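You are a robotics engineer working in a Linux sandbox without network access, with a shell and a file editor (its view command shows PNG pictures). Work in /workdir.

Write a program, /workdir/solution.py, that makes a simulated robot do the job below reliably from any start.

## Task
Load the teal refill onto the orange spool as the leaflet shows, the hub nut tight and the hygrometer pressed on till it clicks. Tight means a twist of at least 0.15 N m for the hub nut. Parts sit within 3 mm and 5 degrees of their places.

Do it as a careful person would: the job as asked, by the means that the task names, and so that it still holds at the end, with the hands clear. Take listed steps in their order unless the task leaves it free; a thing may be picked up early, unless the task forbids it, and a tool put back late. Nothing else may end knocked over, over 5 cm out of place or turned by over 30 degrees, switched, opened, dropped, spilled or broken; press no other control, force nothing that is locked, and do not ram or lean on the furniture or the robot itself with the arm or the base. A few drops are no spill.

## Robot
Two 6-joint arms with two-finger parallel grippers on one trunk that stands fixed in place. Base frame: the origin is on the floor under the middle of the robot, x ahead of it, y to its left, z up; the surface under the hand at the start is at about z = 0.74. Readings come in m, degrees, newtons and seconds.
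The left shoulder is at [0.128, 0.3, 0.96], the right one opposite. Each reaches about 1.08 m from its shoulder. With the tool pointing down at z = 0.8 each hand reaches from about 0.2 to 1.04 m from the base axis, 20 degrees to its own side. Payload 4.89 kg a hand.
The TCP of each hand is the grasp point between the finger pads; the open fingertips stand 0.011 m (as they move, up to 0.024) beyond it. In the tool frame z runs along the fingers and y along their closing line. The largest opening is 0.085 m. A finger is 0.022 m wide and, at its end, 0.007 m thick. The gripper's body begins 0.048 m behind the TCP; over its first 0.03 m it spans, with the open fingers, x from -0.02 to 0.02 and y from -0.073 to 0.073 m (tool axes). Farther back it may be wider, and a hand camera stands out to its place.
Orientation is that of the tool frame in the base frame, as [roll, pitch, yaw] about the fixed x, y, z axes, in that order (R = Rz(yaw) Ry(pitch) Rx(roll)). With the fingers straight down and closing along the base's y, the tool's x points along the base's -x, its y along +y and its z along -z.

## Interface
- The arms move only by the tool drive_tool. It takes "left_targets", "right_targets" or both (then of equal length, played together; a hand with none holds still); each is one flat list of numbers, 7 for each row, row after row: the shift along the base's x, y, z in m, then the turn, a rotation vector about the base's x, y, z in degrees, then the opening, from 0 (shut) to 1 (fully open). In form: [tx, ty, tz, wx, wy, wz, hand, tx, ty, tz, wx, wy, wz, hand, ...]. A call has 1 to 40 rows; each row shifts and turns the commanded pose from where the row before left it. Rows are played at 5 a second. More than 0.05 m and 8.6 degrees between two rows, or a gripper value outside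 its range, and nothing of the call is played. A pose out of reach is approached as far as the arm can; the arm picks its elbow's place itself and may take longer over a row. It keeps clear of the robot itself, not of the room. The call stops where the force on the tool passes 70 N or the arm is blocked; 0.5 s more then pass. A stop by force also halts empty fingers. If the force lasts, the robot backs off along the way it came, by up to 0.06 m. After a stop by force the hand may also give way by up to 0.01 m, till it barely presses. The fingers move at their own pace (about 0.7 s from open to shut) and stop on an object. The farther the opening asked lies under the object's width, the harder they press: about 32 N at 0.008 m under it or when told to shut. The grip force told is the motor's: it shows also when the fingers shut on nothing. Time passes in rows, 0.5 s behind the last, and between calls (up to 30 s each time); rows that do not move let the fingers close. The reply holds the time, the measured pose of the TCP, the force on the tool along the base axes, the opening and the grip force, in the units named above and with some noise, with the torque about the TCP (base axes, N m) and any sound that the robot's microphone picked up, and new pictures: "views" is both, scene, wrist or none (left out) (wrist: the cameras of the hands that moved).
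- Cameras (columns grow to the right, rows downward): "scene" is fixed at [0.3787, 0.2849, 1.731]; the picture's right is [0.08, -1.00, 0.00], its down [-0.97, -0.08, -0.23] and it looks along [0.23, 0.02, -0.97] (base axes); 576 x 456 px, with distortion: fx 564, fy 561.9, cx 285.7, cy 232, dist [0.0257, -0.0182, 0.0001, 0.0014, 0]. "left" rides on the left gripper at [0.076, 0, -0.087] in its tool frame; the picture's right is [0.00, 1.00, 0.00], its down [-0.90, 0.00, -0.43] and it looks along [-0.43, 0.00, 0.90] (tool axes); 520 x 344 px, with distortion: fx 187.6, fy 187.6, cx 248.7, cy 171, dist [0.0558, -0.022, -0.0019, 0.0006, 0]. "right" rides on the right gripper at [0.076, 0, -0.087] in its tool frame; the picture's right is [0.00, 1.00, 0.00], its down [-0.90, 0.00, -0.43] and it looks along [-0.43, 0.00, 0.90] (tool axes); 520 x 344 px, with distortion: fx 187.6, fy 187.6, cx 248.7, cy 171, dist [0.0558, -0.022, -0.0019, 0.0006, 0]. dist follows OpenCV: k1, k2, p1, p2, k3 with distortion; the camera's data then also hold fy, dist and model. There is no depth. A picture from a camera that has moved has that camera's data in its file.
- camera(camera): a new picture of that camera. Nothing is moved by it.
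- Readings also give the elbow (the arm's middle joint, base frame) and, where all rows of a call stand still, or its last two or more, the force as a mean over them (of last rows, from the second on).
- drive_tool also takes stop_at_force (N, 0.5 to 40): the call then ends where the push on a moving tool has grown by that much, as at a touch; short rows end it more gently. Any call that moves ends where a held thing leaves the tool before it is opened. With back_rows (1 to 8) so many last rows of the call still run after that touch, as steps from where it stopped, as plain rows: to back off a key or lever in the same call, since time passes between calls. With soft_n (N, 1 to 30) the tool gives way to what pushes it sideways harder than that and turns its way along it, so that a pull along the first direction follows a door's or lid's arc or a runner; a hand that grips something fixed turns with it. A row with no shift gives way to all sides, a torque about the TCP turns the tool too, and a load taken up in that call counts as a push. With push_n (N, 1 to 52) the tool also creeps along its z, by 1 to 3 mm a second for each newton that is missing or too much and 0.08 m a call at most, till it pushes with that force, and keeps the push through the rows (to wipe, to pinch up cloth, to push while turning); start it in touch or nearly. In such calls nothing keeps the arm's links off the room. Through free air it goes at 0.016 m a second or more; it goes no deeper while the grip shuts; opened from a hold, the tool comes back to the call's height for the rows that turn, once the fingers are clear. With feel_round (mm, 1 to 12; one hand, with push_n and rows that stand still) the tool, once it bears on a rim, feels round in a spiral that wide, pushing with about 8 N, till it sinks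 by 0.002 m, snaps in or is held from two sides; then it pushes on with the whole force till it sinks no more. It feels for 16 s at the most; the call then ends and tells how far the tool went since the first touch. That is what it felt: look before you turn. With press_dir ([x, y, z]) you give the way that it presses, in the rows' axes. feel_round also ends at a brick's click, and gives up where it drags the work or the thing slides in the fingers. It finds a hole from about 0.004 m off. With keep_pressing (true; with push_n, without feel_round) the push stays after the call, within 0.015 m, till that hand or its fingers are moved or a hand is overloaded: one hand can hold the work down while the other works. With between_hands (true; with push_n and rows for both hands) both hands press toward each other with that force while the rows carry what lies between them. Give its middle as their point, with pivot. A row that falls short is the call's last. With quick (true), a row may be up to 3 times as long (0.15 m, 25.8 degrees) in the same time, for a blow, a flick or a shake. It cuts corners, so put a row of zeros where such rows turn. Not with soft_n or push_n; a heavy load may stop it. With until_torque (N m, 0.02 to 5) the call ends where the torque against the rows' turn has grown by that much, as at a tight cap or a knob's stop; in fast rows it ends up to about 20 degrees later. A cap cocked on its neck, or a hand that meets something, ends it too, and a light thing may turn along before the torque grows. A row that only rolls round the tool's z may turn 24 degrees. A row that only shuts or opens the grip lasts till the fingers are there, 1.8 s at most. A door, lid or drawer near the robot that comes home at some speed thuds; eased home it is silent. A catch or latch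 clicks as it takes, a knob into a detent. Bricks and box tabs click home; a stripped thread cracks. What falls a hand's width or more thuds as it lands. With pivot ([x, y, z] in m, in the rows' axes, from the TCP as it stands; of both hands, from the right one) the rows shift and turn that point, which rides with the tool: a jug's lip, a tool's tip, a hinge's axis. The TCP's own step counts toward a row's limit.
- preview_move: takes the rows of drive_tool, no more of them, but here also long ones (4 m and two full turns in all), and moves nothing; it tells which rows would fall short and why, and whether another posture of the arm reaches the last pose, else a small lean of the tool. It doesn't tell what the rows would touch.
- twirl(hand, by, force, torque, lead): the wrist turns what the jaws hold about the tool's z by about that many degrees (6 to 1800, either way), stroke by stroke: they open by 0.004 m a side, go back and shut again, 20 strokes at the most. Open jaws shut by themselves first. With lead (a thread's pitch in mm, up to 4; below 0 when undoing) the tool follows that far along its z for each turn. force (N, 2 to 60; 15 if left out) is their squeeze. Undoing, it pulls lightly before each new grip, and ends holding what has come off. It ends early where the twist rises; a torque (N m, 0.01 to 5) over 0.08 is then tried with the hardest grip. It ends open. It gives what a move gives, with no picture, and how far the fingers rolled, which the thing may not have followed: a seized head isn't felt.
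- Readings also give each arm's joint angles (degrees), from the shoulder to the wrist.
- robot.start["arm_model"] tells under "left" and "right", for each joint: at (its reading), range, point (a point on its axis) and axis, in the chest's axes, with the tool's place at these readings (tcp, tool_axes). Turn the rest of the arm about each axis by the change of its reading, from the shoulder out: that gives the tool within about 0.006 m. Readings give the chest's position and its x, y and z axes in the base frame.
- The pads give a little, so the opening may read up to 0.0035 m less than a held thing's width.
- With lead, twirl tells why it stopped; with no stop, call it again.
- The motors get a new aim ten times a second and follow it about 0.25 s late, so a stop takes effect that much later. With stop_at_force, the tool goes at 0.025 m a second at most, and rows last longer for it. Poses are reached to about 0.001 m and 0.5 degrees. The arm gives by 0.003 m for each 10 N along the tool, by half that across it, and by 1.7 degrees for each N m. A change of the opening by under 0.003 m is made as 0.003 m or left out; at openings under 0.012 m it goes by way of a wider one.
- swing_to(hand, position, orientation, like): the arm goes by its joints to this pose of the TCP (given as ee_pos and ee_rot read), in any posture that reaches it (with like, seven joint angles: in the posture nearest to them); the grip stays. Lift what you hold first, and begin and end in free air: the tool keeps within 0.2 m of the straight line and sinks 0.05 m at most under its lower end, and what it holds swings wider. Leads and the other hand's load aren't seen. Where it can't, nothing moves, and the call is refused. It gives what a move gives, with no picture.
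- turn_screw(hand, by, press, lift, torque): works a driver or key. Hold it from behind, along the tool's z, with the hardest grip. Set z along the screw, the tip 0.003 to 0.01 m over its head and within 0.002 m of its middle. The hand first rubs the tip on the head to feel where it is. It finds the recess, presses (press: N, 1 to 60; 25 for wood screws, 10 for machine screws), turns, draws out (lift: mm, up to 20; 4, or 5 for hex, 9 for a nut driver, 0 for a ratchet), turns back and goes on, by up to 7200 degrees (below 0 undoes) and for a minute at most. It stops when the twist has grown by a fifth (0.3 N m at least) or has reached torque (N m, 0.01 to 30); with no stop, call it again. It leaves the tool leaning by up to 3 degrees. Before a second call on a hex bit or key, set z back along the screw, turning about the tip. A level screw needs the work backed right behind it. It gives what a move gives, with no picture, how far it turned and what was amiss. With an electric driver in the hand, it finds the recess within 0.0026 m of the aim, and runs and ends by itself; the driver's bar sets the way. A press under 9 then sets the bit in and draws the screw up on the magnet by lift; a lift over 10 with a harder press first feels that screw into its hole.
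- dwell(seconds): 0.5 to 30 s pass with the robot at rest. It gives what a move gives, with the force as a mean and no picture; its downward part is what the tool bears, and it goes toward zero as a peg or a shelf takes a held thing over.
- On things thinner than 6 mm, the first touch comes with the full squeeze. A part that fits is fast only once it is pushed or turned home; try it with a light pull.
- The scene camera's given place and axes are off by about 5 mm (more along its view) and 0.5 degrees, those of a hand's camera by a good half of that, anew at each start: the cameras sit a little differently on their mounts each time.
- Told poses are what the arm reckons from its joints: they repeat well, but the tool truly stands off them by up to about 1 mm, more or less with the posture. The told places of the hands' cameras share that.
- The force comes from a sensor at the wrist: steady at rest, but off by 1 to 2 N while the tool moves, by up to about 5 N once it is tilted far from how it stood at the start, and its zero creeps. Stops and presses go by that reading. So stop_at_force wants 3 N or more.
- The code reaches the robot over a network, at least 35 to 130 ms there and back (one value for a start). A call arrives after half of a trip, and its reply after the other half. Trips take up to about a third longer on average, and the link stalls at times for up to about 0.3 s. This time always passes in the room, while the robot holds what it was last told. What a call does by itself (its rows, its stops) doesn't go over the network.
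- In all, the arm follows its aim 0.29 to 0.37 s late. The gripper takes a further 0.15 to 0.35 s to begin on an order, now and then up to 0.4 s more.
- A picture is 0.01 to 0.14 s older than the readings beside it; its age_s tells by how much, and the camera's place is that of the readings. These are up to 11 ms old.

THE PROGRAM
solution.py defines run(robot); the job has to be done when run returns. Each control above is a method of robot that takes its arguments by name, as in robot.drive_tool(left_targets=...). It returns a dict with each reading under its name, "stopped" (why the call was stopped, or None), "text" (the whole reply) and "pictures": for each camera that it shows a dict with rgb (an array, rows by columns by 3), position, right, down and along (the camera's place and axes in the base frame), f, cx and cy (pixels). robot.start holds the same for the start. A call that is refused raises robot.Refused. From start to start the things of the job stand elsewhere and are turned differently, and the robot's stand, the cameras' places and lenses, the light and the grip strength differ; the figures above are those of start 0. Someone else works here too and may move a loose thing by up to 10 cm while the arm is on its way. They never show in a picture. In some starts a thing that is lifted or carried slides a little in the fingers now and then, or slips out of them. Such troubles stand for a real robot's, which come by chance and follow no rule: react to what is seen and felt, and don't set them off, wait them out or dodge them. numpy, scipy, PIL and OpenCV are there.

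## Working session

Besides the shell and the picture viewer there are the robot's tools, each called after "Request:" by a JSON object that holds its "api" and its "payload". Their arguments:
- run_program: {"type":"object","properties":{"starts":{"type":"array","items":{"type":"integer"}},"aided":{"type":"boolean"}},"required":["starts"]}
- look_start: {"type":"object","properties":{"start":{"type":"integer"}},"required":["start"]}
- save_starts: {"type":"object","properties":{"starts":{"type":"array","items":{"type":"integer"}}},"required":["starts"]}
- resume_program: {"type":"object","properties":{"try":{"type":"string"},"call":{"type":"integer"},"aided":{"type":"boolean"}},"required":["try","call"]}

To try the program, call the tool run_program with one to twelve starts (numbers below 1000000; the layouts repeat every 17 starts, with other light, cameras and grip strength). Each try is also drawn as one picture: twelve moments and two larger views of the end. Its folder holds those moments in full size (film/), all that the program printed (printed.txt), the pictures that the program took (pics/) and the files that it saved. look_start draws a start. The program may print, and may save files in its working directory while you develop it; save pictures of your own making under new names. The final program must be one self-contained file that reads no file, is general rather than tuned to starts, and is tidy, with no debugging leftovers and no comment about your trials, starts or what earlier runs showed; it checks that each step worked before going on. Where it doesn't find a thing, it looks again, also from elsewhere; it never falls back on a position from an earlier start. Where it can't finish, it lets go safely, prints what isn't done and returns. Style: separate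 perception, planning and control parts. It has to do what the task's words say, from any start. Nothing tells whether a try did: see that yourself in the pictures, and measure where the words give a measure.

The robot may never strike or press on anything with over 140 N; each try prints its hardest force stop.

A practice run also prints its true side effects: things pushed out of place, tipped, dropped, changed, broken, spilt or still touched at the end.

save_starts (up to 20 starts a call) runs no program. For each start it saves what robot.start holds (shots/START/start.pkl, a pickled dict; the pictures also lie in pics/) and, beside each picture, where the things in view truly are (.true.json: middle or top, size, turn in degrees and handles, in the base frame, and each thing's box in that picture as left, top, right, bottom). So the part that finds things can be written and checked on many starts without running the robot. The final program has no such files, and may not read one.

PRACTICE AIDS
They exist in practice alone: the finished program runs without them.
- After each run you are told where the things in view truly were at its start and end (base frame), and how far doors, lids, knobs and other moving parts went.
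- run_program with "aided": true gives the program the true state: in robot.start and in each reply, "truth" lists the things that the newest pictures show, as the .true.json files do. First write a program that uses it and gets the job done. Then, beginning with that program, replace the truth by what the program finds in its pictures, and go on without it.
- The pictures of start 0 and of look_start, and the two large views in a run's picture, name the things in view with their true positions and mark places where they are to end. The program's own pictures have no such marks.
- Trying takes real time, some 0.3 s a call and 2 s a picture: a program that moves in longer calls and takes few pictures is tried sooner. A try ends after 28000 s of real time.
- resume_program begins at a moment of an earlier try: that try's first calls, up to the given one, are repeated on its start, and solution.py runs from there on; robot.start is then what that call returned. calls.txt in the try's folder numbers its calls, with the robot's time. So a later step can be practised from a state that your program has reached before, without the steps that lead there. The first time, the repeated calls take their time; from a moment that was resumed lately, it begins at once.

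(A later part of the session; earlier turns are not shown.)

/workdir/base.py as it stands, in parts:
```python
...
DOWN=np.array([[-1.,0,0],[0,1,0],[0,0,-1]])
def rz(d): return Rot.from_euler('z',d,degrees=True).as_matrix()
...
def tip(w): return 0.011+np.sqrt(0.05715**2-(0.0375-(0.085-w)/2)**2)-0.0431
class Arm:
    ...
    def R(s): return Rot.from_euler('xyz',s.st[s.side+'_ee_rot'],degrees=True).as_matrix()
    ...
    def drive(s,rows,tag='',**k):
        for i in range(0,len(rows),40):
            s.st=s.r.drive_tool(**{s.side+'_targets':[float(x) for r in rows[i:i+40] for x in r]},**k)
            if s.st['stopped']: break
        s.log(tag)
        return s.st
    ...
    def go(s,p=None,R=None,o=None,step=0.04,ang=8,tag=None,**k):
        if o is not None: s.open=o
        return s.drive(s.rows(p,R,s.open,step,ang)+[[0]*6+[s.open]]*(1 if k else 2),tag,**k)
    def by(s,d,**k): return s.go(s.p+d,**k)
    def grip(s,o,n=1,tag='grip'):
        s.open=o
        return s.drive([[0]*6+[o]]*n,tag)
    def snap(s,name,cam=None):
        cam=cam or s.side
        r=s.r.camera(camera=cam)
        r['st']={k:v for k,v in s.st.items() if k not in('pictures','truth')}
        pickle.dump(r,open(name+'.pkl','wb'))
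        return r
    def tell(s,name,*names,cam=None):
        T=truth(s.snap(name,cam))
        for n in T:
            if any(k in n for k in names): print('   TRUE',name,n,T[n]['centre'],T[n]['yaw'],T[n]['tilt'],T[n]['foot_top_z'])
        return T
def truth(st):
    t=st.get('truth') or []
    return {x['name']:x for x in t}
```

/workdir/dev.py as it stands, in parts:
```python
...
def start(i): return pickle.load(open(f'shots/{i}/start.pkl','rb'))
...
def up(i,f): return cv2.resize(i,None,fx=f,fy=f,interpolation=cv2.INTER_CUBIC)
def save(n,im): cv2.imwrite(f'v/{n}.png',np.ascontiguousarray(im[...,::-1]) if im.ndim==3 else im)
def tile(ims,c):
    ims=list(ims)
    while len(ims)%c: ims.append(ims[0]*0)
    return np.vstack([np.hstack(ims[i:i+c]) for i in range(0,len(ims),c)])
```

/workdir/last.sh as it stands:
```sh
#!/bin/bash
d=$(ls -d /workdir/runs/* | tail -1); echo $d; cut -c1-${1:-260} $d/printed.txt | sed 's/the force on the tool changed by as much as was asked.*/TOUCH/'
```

Request:
{"api": "resume_program", "payload": {"try": "runs/006_start7", "call": 73, "aided": true}}

```text
start 7: the program ran to its end; ended at 204 s after 45 calls; force stops 0; side effects: rs upper is still touched; rs nut is still touched; picture: runs/008_start7/film.png
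truly, at the start (base frame, m): lower spool half middle [0.59, 0.232, 0.784], turned -88.0 degrees; filament refill middle [0.502, 0.426, 0.769], turned -67.0 degrees; upper spool half middle [0.723, 0.473, 0.759], turned -88.0 degrees; desiccant pod middle [0.79, 0.346, 0.791], turned 100.0 degrees; hub nut middle [0.725, 0.339, 0.755], turned -88.0 degrees; hygrometer middle [0.731, 0.258, 0.757], turned -88.0 degrees; axis driver middle [0.57, 0.024, 0.766], turned 90.0 degrees; extruder driver middle [0.57, 0.08, 0.766], turned -90.0 degrees; extruder driver middle [0.628, 0.024, 0.766], turned -90.0 degrees; axis driver middle [0.628, 0.08, 0.766], turned 90.0 degrees; axis driver middle [0.686, 0.024, 0.766], turned -90.0 degrees; axis driver middle [0.686, 0.08, 0.766], turned -90.0 degrees; control board middle [0.576, -0.152, 0.776], turned -90.0 degrees; electronics board middle [0.618, -0.152, 0.749], turned -90.0 degrees; fan bridge middle [0.7, -0.152, 0.755], turned -90.0 degrees; control board leaflet middle [0.852, -0.152, 0.873], turned -90.0 degrees
truly, at the end (base frame, m): lower spool half middle [0.594, 0.23, 0.784], turned -177.0 degrees; filament refill middle [0.594, 0.23, 0.773], turned -156.0 degrees; upper spool half middle [0.594, 0.23, 0.798], turned 178.0 degrees; desiccant pod middle [0.79, 0.346, 0.791], turned 100.0 degrees; hub nut middle [0.594, 0.23, 0.815], turned -13.0 degrees; hygrometer middle [0.731, 0.258, 0.757], turned -88.0 degrees; spool board middle [0.653, 0.359, 0.744], turned -88.0 degrees; extruder driver middle [0.57, 0.08, 0.766], turned -90.0 degrees; axis driver middle [0.628, 0.08, 0.766], turned 90.0 degrees; axis driver middle [0.686, 0.08, 0.766], turned -90.0 degrees; axis driver middle [0.57, 0.024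, 0.766], turned 90.0 degrees; extruder driver middle [0.628, 0.024, 0.766], turned -90.0 degrees; axis driver middle [0.686, 0.024, 0.766], turned -90.0 degrees; spool leaflet middle [0.922, 0.37, 0.873], turned -90.0 degrees; computer module middle [0.56, -0.324, 0.765], turned -90.0 degrees; electronics board middle [0.618, -0.152, 0.749], turned -90.0 degrees
] [0.06, 0.13, 0.01] [103.0, -87.0, -92.0] []
-149.7 [0.5934, 0.23, 0.8265] [-1.9, 1.2, 31.0] [0.11, 0.08, 0.01] [96.0, -88.0, -92.0] []
-157.6 [0.5935, 0.2299, 0.8262] [-1.8, 0.8, 31.8] [0.1, 0.14, 0.02] [88.0, -93.0, -92.0] []
-164.7 [0.5936, 0.2295, 0.8251] [-1.3, 0.8, 29.0] [0.06, 0.06, 0.14] [82.0, -96.0, -92.0] []
-171.8 [0.5938, 0.2295, 0.8228] [-1.8, 0.4, 29.0] [-0.02, -0.03, 0.43] [77.0, -96.0, -92.0] []
-179.0 [0.5939, 0.2297, 0.8211] [-0.8, -2.0, 29.5] [0.06, 0.01, 0.51] [72.0, -98.0, -94.0] []
172.7 [0.5942, 0.23, 0.818] [2.6, 1.0, 24.6] [0.12, 0.16, 0.16] [67.0, -102.0, -98.0] []
166.2 [0.5943, 0.2295, 0.817] [-0.8, -2.1, 29.5] [-0.02, 0.07, 0.62] [61.0, -107.0, -103.0] []
158.5 [0.5943, 0.2299, 0.817] [-2.5, 0.8, 32.2] [-0.07, 0.04, 0.61] [54.0, -115.0, -111.0] []
151.2 [0.594, 0.2292, 0.817] [0.3, -1.8, 29.5] [-0.14, 0.27, 0.65] [46.0, -122.0, -118.0] []
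143.8 [0.5941, 0.2294, 0.8169] [0.4, -1.9, 29.5] [-0.14, 0.27, 0.66] [39.0, -130.0, -125.0] []
136.4 [0.5941, 0.2296, 0.8169] [0.5, -1.6, 29.8] [-0.17, 0.27, 0.64] [32.0, -137.0, -133.0] []
128.7 [0.5938, 0.2295, 0.8169] [0.2, -2.0, 29.9] [0.1, 0.38, 0.63] [24.0, -144.0, -140.0] []
121.2 [0.5938, 0.2294, 0.8169] [1.3, -2.5, 29.7] [0.07, 0.42, 0.67] [17.0, -152.0, -148.0] []
113.7 [0.5939, 0.2295, 0.8169] [0.8, -2.7, 29.8] [0.11, 0.37, 0.59] [9.0, -159.0, -155.0] []
106.2 [0.5934, 0.2292, 0.8168] [-0.2, -1.5, 29.9] [0.12, 0.37, 0.61] [2.0, -167.0, -162.0] []
98.7 [0.5935, 0.2294, 0.8168] [0.7, -2.5, 30.0] [0.09, 0.38, 0.68] [-6.0, -174.0, -170.0] []
91.2 [0.5935, 0.2296, 0.8168] [-0.3, -0.2, 30.0] [0.12, 0.35, 0.65] [-13.0, 178.0, -177.0] []
clock: 203.9
left_ee_pos: [0.5935, 0.2296, 0.8168]
left_ee_rot: [179.9, 0.1, 91.2]
left_force: [-0.3, -0.2, 30.0]
left_mean force: [-0.66, -1.19, 30.25]
left_still pressing with: 30
left_ft_torque: [0.12, 0.35, 0.65]
left_width: 0.0553
left_grip_force: 38.8
left_joint angles: [5.9, 25.4, 0.0, 111.4, 136.8, 89.9, -82.9]
left_elbow: [0.2401, 0.3939, 1.344]
right_ee_pos: [0.4196, -0.2501, 1.1004]
right_ee_rot: [179.9, 0.1, -180.0]
right_force: [-0.4, 0.5, -0.5]
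right_mean force: [-0.12, 0.32, -0.32]
right_ft_torque: [-0.05, -0.05, -0.01]
right_width: 0.0851
right_grip_force: 0.1
right_joint angles: [5.6, -15.9, 0.0, 109.8, 94.0, 90.0, 5.6]
right_elbow: [-0.0562, -0.424, 1.369]
left joints allow a turn about the tool's z of: [90.0, -260.0]
chest position: [-0.0004, -0.0001, 0.9599]
chest axes: [[1.0, 0.0, 0.0006], [0.0, 1.0, 0.0002], [-0.0006, -0.0002, 1.0]]
```

```bash
cd /workdir; ./last.sh 300| head -16
```

```text
/workdir/runs/008_start7
back t=156.3 p=[0.5925, 0.23, 0.8333] r=[179.9, 0.0, -179.9] F=[0.0, -0.6, -0.1] T=[0.09, 0.01, -0.01] w=0.0691 g=0.1 
back t=159.0 p=[0.5916, 0.2302, 0.833] r=[179.8, 0.0, -120.0] F=[0.1, -0.2, 0.0] T=[0.02, 0.02, -0.02] w=0.0691 g=0.0 
grip t=161.4 p=[0.5917, 0.2302, 0.8333] r=[179.8, 0.0, -120.0] F=[0.3, -0.4, -0.1] T=[0.06, 0.07, -0.01] w=0.0553 g=42.0 
   TRUE x lower spool half [0.591, 0.23, 0.784] -92.0 0 [0.749, 0.82]
   TRUE x hub nut [0.591, 0.23, 0.815] 122.0 0 [0.809, 0.821]
press t=163.3 p=[0.5919, 0.2301, 0.8317] r=[179.9, 0.2, -120.1] F=[-6.4, 1.1, 27.9] T=[0.13, 0.14, -0.07] w=0.0553 g=41.5 
-127.4 [0.5921, 0.2301, 0.8296] [-3.5, 2.0, 27.9] [0.09, 0.14, -0.03] [117.0, -87.0, -92.0] []
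-135.1 [0.5926, 0.2302, 0.827] [-2.8, -0.5, 26.9] [0.13, 0.11, -0.05] [110.0, -87.0, -92.0] []
-142.4 [0.593, 0.2301, 0.8266] [-3.0, -0.5, 29.4] [0.06, 0.13, 0.01] [103.0, -87.0, -92.0] []
-149.7 [0.5934, 0.23, 0.8265] [-1.9, 1.2, 31.0] [0.11, 0.08, 0.01] [96.0, -88.0, -92.0] []
-157.6 [0.5935, 0.2299, 0.8262] [-1.8, 0.8, 31.8] [0.1, 0.14, 0.02] [88.0, -93.0, -92.0] []
-164.7 [0.5936, 0.2295, 0.8251] [-1.3, 0.8, 29.0] [0.06, 0.06, 0.14] [82.0, -96.0, -92.0] []
-171.8 [0.5938, 0.2295, 0.8228] [-1.8, 0.4, 29.0] [-0.02, -0.03, 0.43] [77.0, -96.0, -92.0] []
-179.0 [0.5939, 0.2297, 0.8211] [-0.8, -2.0, 29.5] [0.06, 0.01, 0.51] [72.0, -98.0, -94.0] []
172.7 [0.5942, 0.23, 0.818] [2.6, 1.0, 24.6] [0.12, 0.16, 0.16] [67.0, -102.0, -98.0] []
```

```bash
cd /workdir
cat > ex.py <<'EOF'
def where(L,n):
    T=truth(L.snap('tmp'))
    if n not in T: T=truth(L.snap('tmp','scene'))
    return np.array(T[n]['centre'])
def run(robot):
    L=Arm(robot,'left')
    L.go([0.592,0.230,0.89],DOWN,o=0.8); L.tell('n_done','nut')
    s=where(L,'lower spool half')
    p=where(L,'desiccant pod')
    L.go([p[0]-0.01,p[1],0.88],o=0.6); p=where(L,'desiccant pod'); L.tell('p_pre','pod')
    L.go([p[0],p[1],0.87]);L.go([p[0],p[1],0.833-0.013+tip(0.031)],step=0.008,tag='at')
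    L.grip(0,2); L.tell('p_grip','pod')
    L.by([0,0,0.1],step=0.015,tag='lift'); T=L.tell('p_lift','pod')
    d=L.p-np.array(T['desiccant pod']['centre'])
    L.go([s[0],s[1],L.p[2]],step=0.02); L.go([s[0],s[1],0.826+0.042+d[2]],step=0.01); L.tell('p_over','pod','lower')
    L.by([0,0,-0.085],step=0.003,stop_at_force=4,tag='down'); L.tell('p_down','pod','lower')
    L.grip(0.6,2); L.by([0,0,0.04],step=0.01); L.tell('p_done','pod','lower')
    h=where(L,'hygrometer')
    L.go([h[0],h[1],0.89],o=0.65); L.go([h[0],h[1],0.80]); h=where(L,'hygrometer'); L.tell('h_pre','hygro')
    L.go([h[0],h[1],0.749+0.002+tip(0.039)],step=0.008,tag='at')
    L.grip(0,2); L.tell('h_grip','hygro')
    L.by([0,0,0.11],step=0.015,tag='lift'); T=L.tell('h_lift','hygro')
    d=L.p-np.array(T['hygrometer']['centre']); s=where(L,'lower spool half')
    L.go([s[0],s[1],L.p[2]],step=0.02); L.go([s[0],s[1],0.852+d[2]],step=0.01); L.tell('h_over','hygro','pod')
    L.by([0,0,-0.02],step=0.001,stop_at_force=3,tag='down'); L.tell('h_down','hygro','pod')
    for f in [5,8,11,14,17,20,24]:
        L.drive([[0]*7]*6,tag='press%d'%f,push_n=f,keep_pressing=True); L.tell('h_p','hygro')
    L.drive([[0,0,0.001,0,0,0,0]],tag='rel'); L.grip(0.65,2); L.by([0,0,0.03]); L.tell('h_done','hygro','pod')
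EOF
cat base.py ex.py > solution.py
```

```text
(no output)
```

Request:
{"api": "resume_program", "payload": {"try": "runs/006_start7", "call": 73, "aided": true}}

```text
start 7: the program ran to its end; ended at 220 s after 55 calls; force stops 0; side effects: none; picture: runs/009_start7/film.png
truly, at the start (base frame, m): lower spool half middle [0.59, 0.232, 0.784], turned -88.0 degrees; filament refill middle [0.502, 0.426, 0.769], turned -67.0 degrees; upper spool half middle [0.723, 0.473, 0.759], turned -88.0 degrees; desiccant pod middle [0.79, 0.346, 0.791], turned 100.0 degrees; hub nut middle [0.725, 0.339, 0.755], turned -88.0 degrees; hygrometer middle [0.731, 0.258, 0.757], turned -88.0 degrees; axis driver middle [0.57, 0.024, 0.766], turned 90.0 degrees; extruder driver middle [0.57, 0.08, 0.766], turned -90.0 degrees; extruder driver middle [0.628, 0.024, 0.766], turned -90.0 degrees; axis driver middle [0.628, 0.08, 0.766], turned 90.0 degrees; axis driver middle [0.686, 0.024, 0.766], turned -90.0 degrees; axis driver middle [0.686, 0.08, 0.766], turned -90.0 degrees; control board middle [0.576, -0.152, 0.776], turned -90.0 degrees; electronics board middle [0.618, -0.152, 0.749], turned -90.0 degrees; fan bridge middle [0.7, -0.152, 0.755], turned -90.0 degrees; control board leaflet middle [0.852, -0.152, 0.873], turned -90.0 degrees
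truly, at the end (base frame, m): lower spool half middle [0.593, 0.23, 0.784], turned -92.0 degrees; filament refill middle [0.592, 0.23, 0.773], turned -70.0 degrees; upper spool half middle [0.593, 0.231, 0.798], turned -87.0 degrees; desiccant pod middle [0.593, 0.23, 0.795], turned 100.0 degrees; hub nut middle [0.593, 0.23, 0.815], turned 122.0 degrees; hygrometer middle [0.593, 0.23, 0.839], turned -88.0 degrees; extruder driver middle [0.57, 0.08, 0.766], turned -90.0 degrees; axis driver middle [0.628, 0.08, 0.766], turned 90.0 degrees; spool board middle [0.652, 0.359, 0.744], turned -88.0 degrees; axis driver middle [0.686, 0.08, 0.766], turned -90.0 degrees; axis driver middle [0.57, 0.024, 0.766], turned 90.0 degrees; extruder driver middle [0.628, 0.024, 0.766], turned -90.0 degrees; axis driver middle [0.686, 0.024, 0.766], turned -90.0 degrees; spool leaflet middle [0.922, 0.37, 0.873], turned -90.0 degrees; computer module middle [0.56, -0.324, 0.765], turned -90.0 degrees; control board middle [0.576, -0.152, 0.776], turned -90.0 degrees
 0 [0.749, 0.765]
lift t=193.4 p=[0.7306, 0.2578, 0.8841] r=[179.8, -0.2, 179.9] F=[0.2, -0.3, -0.8] T=[0.04, 0.04, -0.02] w=0.0389 g=41.5 
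   TRUE h_lift hygrometer [0.731, 0.258, 0.867] -88.0 0 [0.859, 0.875]
   TRUE h_over desiccant pod [0.592, 0.23, 0.795] 100.0 0 [0.753, 0.837]
   TRUE h_over hygrometer [0.592, 0.23, 0.852] -88.0 0 [0.844, 0.86]
down t=201.3 p=[0.5917, 0.2296, 0.8574] r=[179.8, -0.2, 179.9] F=[0.2, -0.1, 1.1] T=[0.0, 0.06, -0.01] w=0.0389 g=40.9 stopped in row 14 (left hand): the force on the tool changed by as much as was asked; the commanded pose now lies on the row's line, as far along as the tool got
   TRUE h_down desiccant pod [0.592, 0.23, 0.795] 100.0 0 [0.753, 0.837]
   TRUE h_down hygrometer [0.592, 0.23, 0.84] -88.0 0 [0.832, 0.848]
press5 t=203.3 p=[0.592, 0.2295, 0.8572] r=[179.8, -0.2, 179.9] F=[-0.3, 0.1, 5.6] T=[0.0, 0.07, -0.01] w=0.0389 g=41.1 
   TRUE h_p hygrometer [0.592, 0.23, 0.84] -88.0 0 [0.832, 0.848]
press8 t=205.4 p=[0.5924, 0.2294, 0.8573] r=[179.8, -0.2, 179.9] F=[-1.1, -0.1, 7.9] T=[0.04, 0.0, -0.02] w=0.0389 g=41.0 
   TRUE h_p hygrometer [0.593, 0.23, 0.84] -88.0 0 [0.832, 0.848]
press11 t=207.4 p=[0.5923, 0.2294, 0.8571] r=[179.8, 0.1, 179.9] F=[-0.3, 0.3, 11.7] T=[0.03, 0.08, -0.02] w=0.0389 g=41.3 
   TRUE h_p hygrometer [0.593, 0.23, 0.84] -88.0 0 [0.832, 0.848]
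press14 t=209.4 p=[0.5927, 0.2298, 0.857] r=[179.9, 0.1, 179.9] F=[-0.8, -0.5, 13.7] T=[-0.02, 0.06, -0.02] w=0.0389 g=41.9 
   TRUE h_p hygrometer [0.593, 0.23, 0.84] -88.0 0 [0.832, 0.848]
press17 t=211.4 p=[0.5924, 0.2294, 0.8561] r=[179.9, 0.2, 179.9] F=[-0.6, -0.8, 14.5] T=[0.04, 0.03, -0.03] w=0.0389 g=41.5 heard: snap
   TRUE h_p hygrometer [0.593, 0.23, 0.839] -88.0 0 [0.831, 0.847]
press20 t=213.5 p=[0.5929, 0.2293, 0.8561] r=[179.8, 0.1, 179.9] F=[-3.0, 0.3, 19.3] T=[0.09, 0.13, -0.02] w=0.0389 g=41.5 
   TRUE h_p hygrometer [0.593, 0.23, 0.839] -88.0 0 [0.831, 0.847]
press24 t=215.5 p=[0.5929, 0.2294, 0.856] r=[179.9, 0.3, 179.9] F=[-1.7, -0.3, 23.5] T=[0.03, 0.03, -0.02] w=0.0389 g=41.5 
   TRUE h_p hygrometer [0.593, 0.23, 0.839] -88.0 0 [0.831, 0.847]
rel t=216.6 p=[0.5928, 0.2295, 0.856] r=[179.9, 0.6, 179.9] F=[-1.4, -0.4, 21.0] T=[0.05, 0.09, -0.02] w=0.0389 g=41.5 
grip t=218.7 p=[0.5925, 0.2296, 0.8554] r=[179.9, 0.5, 179.9] F=[0.1, -0.7, 0.6] T=[0.09, 0.02, -0.01] w=0.0556 g=0.1 
   TRUE h_done desiccant pod [0.593, 0.23, 0.795] 100.0 0 [0.753, 0.837]
   TRUE h_done hygrometer [0.593, 0.23, 0.839] -88.0 0 [0.831, 0.847]
```

```bash
cd /workdir; ./last.sh 300| head -26
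```

```text
/workdir/runs/009_start7
   TRUE n_done hub nut [0.592, 0.23, 0.815] 122.0 0 [0.809, 0.821]
   TRUE p_pre desiccant pod [0.79, 0.346, 0.791] 100.0 0 [0.749, 0.833]
at t=162.4 p=[0.79, 0.3457, 0.8443] r=[179.7, 0.1, 179.9] F=[0.0, -0.3, 0.5] T=[0.04, 0.01, 0.0] w=0.0511 g=0.0 
grip t=164.2 p=[0.79, 0.3457, 0.8445] r=[179.7, 0.1, 179.9] F=[0.1, -0.1, 0.5] T=[0.03, 0.01, -0.01] w=0.0304 g=42.3 
   TRUE p_grip desiccant pod [0.79, 0.346, 0.791] 100.0 0 [0.749, 0.833]
lift t=166.8 p=[0.79, 0.3458, 0.9444] r=[179.7, 0.1, 179.9] F=[0.3, -0.1, -1.0] T=[0.02, 0.06, -0.02] w=0.0304 g=41.8 
   TRUE p_lift desiccant pod [0.79, 0.346, 0.891] 100.0 0 [0.849, 0.933]
   TRUE p_over lower spool half [0.592, 0.23, 0.784] -92.0 0 [0.749, 0.82]
   TRUE p_over desiccant pod [0.591, 0.23, 0.869] 100.0 1 [0.826, 0.911]
down t=178.3 p=[0.5925, 0.2299, 0.8486] r=[179.8, -0.2, 179.9] F=[0.0, -0.3, 1.1] T=[0.04, 0.01, -0.01] w=0.0304 g=41.7 stopped in row 28 (left hand): TOUCH
   TRUE p_down lower spool half [0.592, 0.23, 0.784] -92.0 0 [0.749, 0.82]
   TRUE p_down desiccant pod [0.592, 0.23, 0.795] 100.0 1 [0.753, 0.837]
grip t=180.2 p=[0.5925, 0.2299, 0.8486] r=[179.8, -0.2, 179.9] F=[0.1, -0.2, 0.1] T=[0.02, 0.02, -0.01] w=0.0511 g=0.1 
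   TRUE p_done lower spool half [0.592, 0.23, 0.784] -92.0 0 [0.749, 0.82]
   TRUE p_done desiccant pod [0.592, 0.23, 0.795] 100.0 0 [0.753, 0.837]
   TRUE h_pre hygrometer [0.731, 0.258, 0.757] -88.0 0 [0.749, 0.765]
at t=188.3 p=[0.7308, 0.258, 0.7743] r=[179.8, -0.2, 179.9] F=[-0.1, -0.3, 0.3] T=[0.04, 0.01, -0.01] w=0.0553 g=0.0 
grip t=190.5 p=[0.7308, 0.2579, 0.7743] r=[179.8, -0.2, 179.9] F=[-0.3, -0.5, 0.3] T=[0.08, -0.03, -0.01] w=0.0389 g=41.3 
   TRUE h_grip hygrometer [0.731, 0.258, 0.757] -88.0 0 [0.749, 0.765]
lift t=193.4 p=[0.7306, 0.2578, 0.8841] r=[179.8, -0.2, 179.9] F=[0.2, -0.3, -0.8] T=[0.04, 0.04, -0.02] w=0.0389 g=41.5 
   TRUE h_lift hygrometer [0.731, 0.258, 0.867] -88.0 0 [0.859, 0.875]
   TRUE h_over desiccant pod [0.592, 0.23, 0.795] 100.0 0 [0.753, 0.837]
   TRUE h_over hygrometer [0.592, 0.23, 0.852] -88.0 0 [0.844, 0.86]
down t=201.3 p=[0.5917, 0.2296, 0.8574] r=[179.8, -0.2, 179.9] F=[0.2, -0.1, 1.1] T=[0.0, 0.06, -0.01] w=0.0389 g=40.9 stopped in row 14 (left hand): TOUCH
   TRUE h_down desiccant pod [0.592, 0.23, 0.795] 100.0 0 [0.753, 0.837]
```

```bash
cd /workdir
cat > ex.py <<'EOF'
def where(L,n):
    T=truth(L.snap('tmp'))
    if n not in T: T=truth(L.snap('tmp','scene'))
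    return np.array(T[n]['centre'])
def run(robot):
    L=Arm(robot,'left'); Rr=Arm(robot,'right')
    Rr.go([0.42,-0.25,1.1],DOWN)
    L.go([0.5,0.35,0.98],DOWN)
    for dep in [0.014,0.022,0.027,0.032,0.036]:
        c=where(L,'filament refill')
        L.go([c[0],c[1]-0.0505,0.84],DOWN,o=0.55); c=where(L,'filament refill')
        L.go([c[0],c[1]-0.0505,0.84]); L.go([c[0],c[1]-0.0505,0.789-dep+0.0247],step=0.015)
        L.grip(0,2,tag=None); z=L.p[2]
        L.by([0,0,0.07],step=0.01); T=truth(L.snap('lift%d'%(dep*1000))); a=T['filament refill']
        L.st=robot.dwell(seconds=5); b=truth(L.snap('tmp'))['filament refill']
        print(dep,L.st['left_width'],L.st['left_grip_force'],a['tilt'],b['tilt'],np.round(np.array(b['centre'])-L.p,3))
        L.go([L.p[0],L.p[1],z+0.002],step=0.01); L.grip(0.55,2,tag=None); L.by([0,0,0.05])
EOF
cat base.py ex.py > solution.py
```

```text
(no output)
```

Request:
{"api": "run_program", "payload": {"starts": [4,21,38], "aided": true}}

```text
start 4: the program ran to its end; ended at 108 s after 67 calls; force stops 0; side effects: none; picture: runs/010_start4/film.png
truly, at the start (base frame, m): lower spool half middle [0.511, 0.25, 0.784], turned -153.0 degrees; filament refill middle [0.541, 0.419, 0.769], turned -91.0 degrees; upper spool half middle [0.706, 0.472, 0.759], turned -92.0 degrees; desiccant pod middle [0.695, 0.276, 0.791], turned -120.0 degrees; hub nut middle [0.682, 0.346, 0.755], turned 8.0 degrees; hygrometer middle [0.762, 0.189, 0.757], turned 178.0 degrees; axis driver middle [0.57, 0.024, 0.766], turned 90.0 degrees; extruder driver middle [0.57, 0.08, 0.766], turned -90.0 degrees; extruder driver middle [0.628, 0.024, 0.766], turned -90.0 degrees; axis driver middle [0.628, 0.08, 0.766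], turned 90.0 degrees; axis driver middle [0.686, 0.024, 0.766], turned -90.0 degrees; axis driver middle [0.686, 0.08, 0.766], turned -90.0 degrees; control board middle [0.576, -0.152, 0.776], turned -90.0 degrees; electronics board middle [0.618, -0.152, 0.749], turned -90.0 degrees; fan bridge middle [0.7, -0.152, 0.755], turned -90.0 degrees; control board leaflet middle [0.852, -0.152, 0.873], turned -90.0 degrees
truly, at the end (base frame, m): lower spool half middle [0.511, 0.25, 0.784], turned -153.0 degrees; filament refill middle [0.55, 0.482, 0.769], turned -91.0 degrees; upper spool half middle [0.706, 0.472, 0.759], turned -92.0 degrees; desiccant pod middle [0.695, 0.276, 0.791], turned -120.0 degrees; hub nut middle [0.682, 0.346, 0.755], turned 8.0 degrees; hygrometer middle [0.762, 0.189, 0.757], turned 178.0 degrees; spool board middle [0.628, 0.363, 0.744], turned -92.0 degrees; extruder driver middle [0.57, 0.08, 0.766], turned -90.0 degrees; axis driver middle [0.628, 0.08, 0.766], turned 90.0 degrees; spool leaflet middle [0.919, 0.371, 0.873], turned -90.0 degrees; computer module middle [0.56, -0.324, 0.765], turned -90.0 degrees; axis driver middle [0.686, 0.08, 0.766], turned -90.0 degrees; control board middle [0.576, -0.152, 0.776], turned -90.0 degrees; radio module middle [0.56, -0.398, 0.763], turned -90.0 degrees; blade fuse middle [0.62, -0.302, 0.761], turned -90.0 degrees; blade fuse middle [0.62, -0.357, 0.761], turned -90.0 degrees
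0.014 0.0233 24.0 0 0 [-0.001  0.051 -0.031]
0.022 0.0233 23.4 0 0 [ 0.     0.05  -0.024]
0.027 0.0233 23.7 0 0 [ 0.     0.05  -0.018]
0.032 0.0233 24.1 0 0 [ 0.     0.05  -0.014]
0.036 0.0233 23.7 0 0 [-0.     0.051 -0.008]

start 21: the program ran to its end; ended at 108 s after 67 calls; force stops 0; side effects: none; picture: runs/010_start21/film.png
truly, at the start (base frame, m): lower spool half middle [0.511, 0.25, 0.784], turned -153.0 degrees; filament refill middle [0.541, 0.419, 0.769], turned -91.0 degrees; upper spool half middle [0.705, 0.472, 0.759], turned -92.0 degrees; desiccant pod middle [0.695, 0.277, 0.791], turned -120.0 degrees; hub nut middle [0.682, 0.346, 0.755], turned 8.0 degrees; hygrometer middle [0.762, 0.189, 0.757], turned 178.0 degrees; axis driver middle [0.57, 0.024, 0.766], turned 90.0 degrees; extruder driver middle [0.57, 0.08, 0.766], turned -90.0 degrees; extruder driver middle [0.628, 0.024, 0.766], turned -90.0 degrees; axis driver middle [0.628, 0.08, 0.766], turned 90.0 degrees; axis driver middle [0.686, 0.024, 0.766], turned -90.0 degrees; axis driver middle [0.686, 0.08, 0.766], turned -90.0 degrees; control board middle [0.576, -0.152, 0.776], turned -90.0 degrees; electronics board middle [0.618, -0.152, 0.749], turned -90.0 degrees; fan bridge middle [0.7, -0.152, 0.755], turned -90.0 degrees; control board leaflet middle [0.852, -0.152, 0.873], turned -90.0 degrees
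truly, at the end (base frame, m): lower spool half middle [0.511, 0.25, 0.784], turned -153.0 degrees; filament refill middle [0.54, 0.416, 0.769], turned -90.0 degrees; upper spool half middle [0.705, 0.472, 0.759], turned -92.0 degrees; desiccant pod middle [0.695, 0.277, 0.791], turned -120.0 degrees; hub nut middle [0.682, 0.346, 0.755], turned 8.0 degrees; hygrometer middle [0.762, 0.189, 0.757], turned 178.0 degrees; spool board middle [0.628, 0.363, 0.744], turned -92.0 degrees; extruder driver middle [0.57, 0.08, 0.766], turned -90.0 degrees; axis driver middle [0.628, 0.08, 0.766], turned 90.0 degrees; axis driver middle [0.686, 0.08, 0.766], turned -90.0 degrees; axis driver middle [0.57, 0.024, 0.766], turned 90.0 degrees; extruder driver middle [0.628, 0.024, 0.766], turned -90.0 degrees; computer module middle [0.56, -0.324, 0.765], turned -90.0 degrees; spool leaflet middle [0.919, 0.372, 0.873], turned -90.0 degrees; axis driver middle [0.686, 0.024, 0.766], turned -90.0 degrees; control board middle [0.576, -0.152, 0.776], turned -90.0 degrees
None t=13.7 p=[0.5409, 0.3688, 0.8505] r=[179.9, -0.2, 179.6] F=[-0.1, 0.2, 0.0] T=[-0.05, 0.0, 0.01] w=0.0 g=20.9 stopped in row 6 (left hand): the held thing left the tool; the commanded pose is now the measured one
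0.014 0.0 21.3 0 0 [-0.001  0.05  -0.082]
0.022 0.0236 28.8 0 0 [ 0.     0.05  -0.023]
0.027 0.0232 29.0 1 1 [-0.001  0.05  -0.022]
0.032 0.0232 29.4 0 0 [ 0.     0.05  -0.012]
0.036 0.0232 28.7 0 0 [-0.001  0.05  -0.011]

start 38: the program ran to its end; ended at 111 s after 67 calls; force stops 0; side effects: none; picture: runs/010_start38/film.png
truly, at the start (base frame, m): lower spool half middle [0.511, 0.25, 0.784], turned -153.0 degrees; filament refill middle [0.541, 0.419, 0.769], turned -91.0 degrees; upper spool half middle [0.705, 0.472, 0.759], turned -92.0 degrees; desiccant pod middle [0.695, 0.277, 0.791], turned -120.0 degrees; hub nut middle [0.682, 0.346, 0.755], turned 8.0 degrees; hygrometer middle [0.762, 0.189, 0.757], turned 178.0 degrees; axis driver middle [0.57, 0.024, 0.766], turned 90.0 degrees; extruder driver middle [0.57, 0.08, 0.766], turned -90.0 degrees; extruder driver middle [0.628, 0.024, 0.766], turned -90.0 degrees; axis driver middle [0.628, 0.08, 0.766], turned 90.0 degrees; axis driver middle [0.686, 0.024, 0.766], turned -90.0 degrees; axis driver middle [0.686, 0.08, 0.766], turned -90.0 degrees; control board middle [0.576, -0.152, 0.776], turned -90.0 degrees; electronics board middle [0.618, -0.152, 0.749], turned -90.0 degrees
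truly, at the end (base frame, m): lower spool half middle [0.511, 0.25, 0.784], turned -153.0 degrees; filament refill middle [0.54, 0.416, 0.769], turned -89.0 degrees; upper spool half middle [0.705, 0.472, 0.759], turned -92.0 degrees; desiccant pod middle [0.695, 0.277, 0.791], turned -120.0 degrees; hub nut middle [0.682, 0.346, 0.755], turned 8.0 degrees; hygrometer middle [0.762, 0.189, 0.757], turned 178.0 degrees; spool board middle [0.628, 0.363, 0.744], turned -92.0 degrees; extruder driver middle [0.57, 0.08, 0.766], turned -90.0 degrees; axis driver middle [0.628, 0.08, 0.766], turned 90.0 degrees; axis driver middle [0.686, 0.08, 0.766], turned -90.0 degrees; axis driver middle [0.57, 0.024, 0.766], turned 90.0 degrees; extruder driver middle [0.628, 0.024, 0.766], turned -90.0 degrees; computer module middle [0.56, -0.324, 0.765], turned -90.0 degrees; spool leaflet middle [0.919, 0.372, 0.873], turned -90.0 degrees; axis driver middle [0.686, 0.024, 0.766], turned -90.0 degrees; control board middle [0.576, -0.152, 0.776], turned -90.0 degrees
0.014 0.0232 43.7 0 0 [-0.001  0.051 -0.031]
0.022 0.0232 43.9 0 0 [ 0.001  0.05  -0.023]
0.027 0.0232 44.0 0 0 [-0.     0.05  -0.018]
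0.032 0.0232 44.4 0 0 [ 0.     0.051 -0.013]
0.036 0.0232 43.2 0 0 [ 0.     0.05  -0.009]
```

```bash
cd /workdir
python3 -c "
from dev import *
def L(r,n): return pickle.load(open(f'runs/{r}/{n}.pkl','rb'))['pictures']['left']['rgb'][::-1,::-1]
a='004_start7';b='005_start7';c='009_start7'
save('a',up(tile([L(a,'r_over'),L(a,'r_done2'),L(a,'u_over'),L(b,'n_pre'),L(b,'n_over'),L(c,'n_done'),L(c,'p_over'),L(c,'h_over'),L(c,'h_done')],3),1.2))
"
```

```text
(no output)
```

View /workdir/v/a.png

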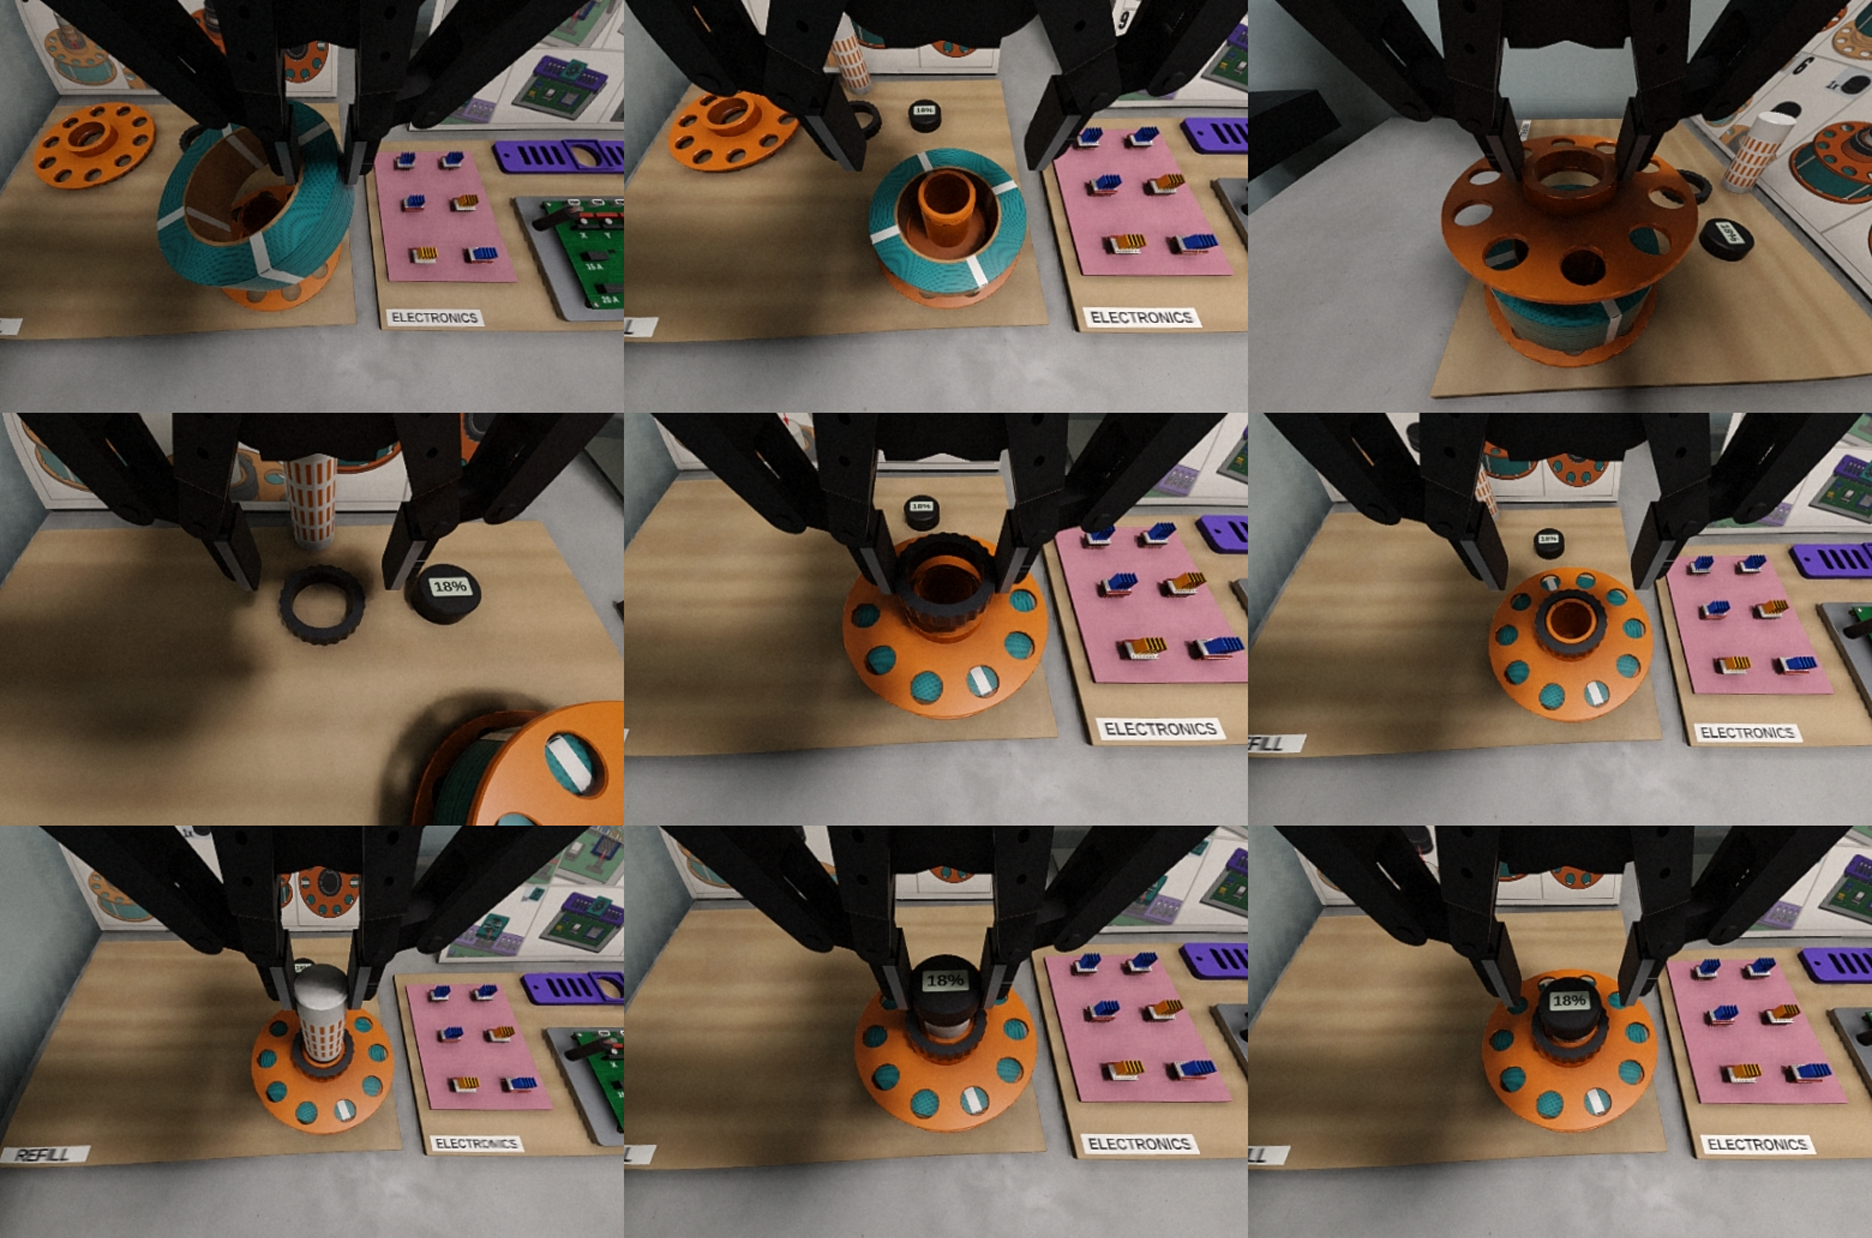

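```bash
cd /workdir
python3 -c "
from dev import *
from scipy.spatial.transform import Rotation as Rot
for i in [0,1,5,12,14]:
    d=start(i); p=d['pictures']['left']; R=Rot.from_euler('xyz',d['left_ee_rot'],degrees=True).as_matrix()
    print(np.round(R.T@(p['position']-d['left_ee_pos']),4),np.round(R.T@p['along'],3),p['cx'],p['cy'],p['f'],p['fy'],p['dist'])
def L(r,n): return pickle.load(open(f'runs/{r}/{n}.pkl','rb'))['pictures']['left']['rgb'][::-1,::-1]
a='003_start15';b='005_start7';c='009_start7';e='002_start7'
def C(im,x,y,s=130): return up(np.clip((im[y:y+s,x:x+s]/255.)**0.7*255,0,255).astype(np.uint8),450/s)
save('a',tile([C(L(a,'cal8'),190,140,180),C(L(b,'n_lift'),210,80),C(L(c,'p_lift'),210,100),C(L(c,'h_lift'),210,80),C(L(e,'leaf4'),310,150),C(L(c,'h_grip'),210,80),C(L('004_start7','u_lift'),150,80,240),C(L('010_start4','lift22'),90,70,240)],4))
"
```

```text
[ 0.0765 -0.0001 -0.0871] [-0.43  -0.001  0.903] 248.7 171.0 187.6 187.6 [ 0.0558 -0.022  -0.0019  0.0006  0.    ]
[ 0.076  -0.0002 -0.0871] [-0.43  -0.001  0.903] 248.7 171.0 187.6 187.6 [ 0.0558 -0.022  -0.0019  0.0006  0.    ]
[ 0.0766 -0.0002 -0.0872] [-0.43   0.     0.903] 248.7 171.0 187.6 187.6 [ 0.0558 -0.022  -0.0019  0.0006  0.    ]
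[ 0.0769 -0.     -0.0875] [-0.43  -0.     0.903] 248.7 171.0 187.6 187.6 [ 0.0558 -0.022  -0.0019  0.0006  0.    ]
[ 0.0759  0.0002 -0.0873] [-0.431 -0.001  0.902] 248.7 171.0 187.6 187.6 [ 0.0558 -0.022  -0.0019  0.0006  0.    ]
```

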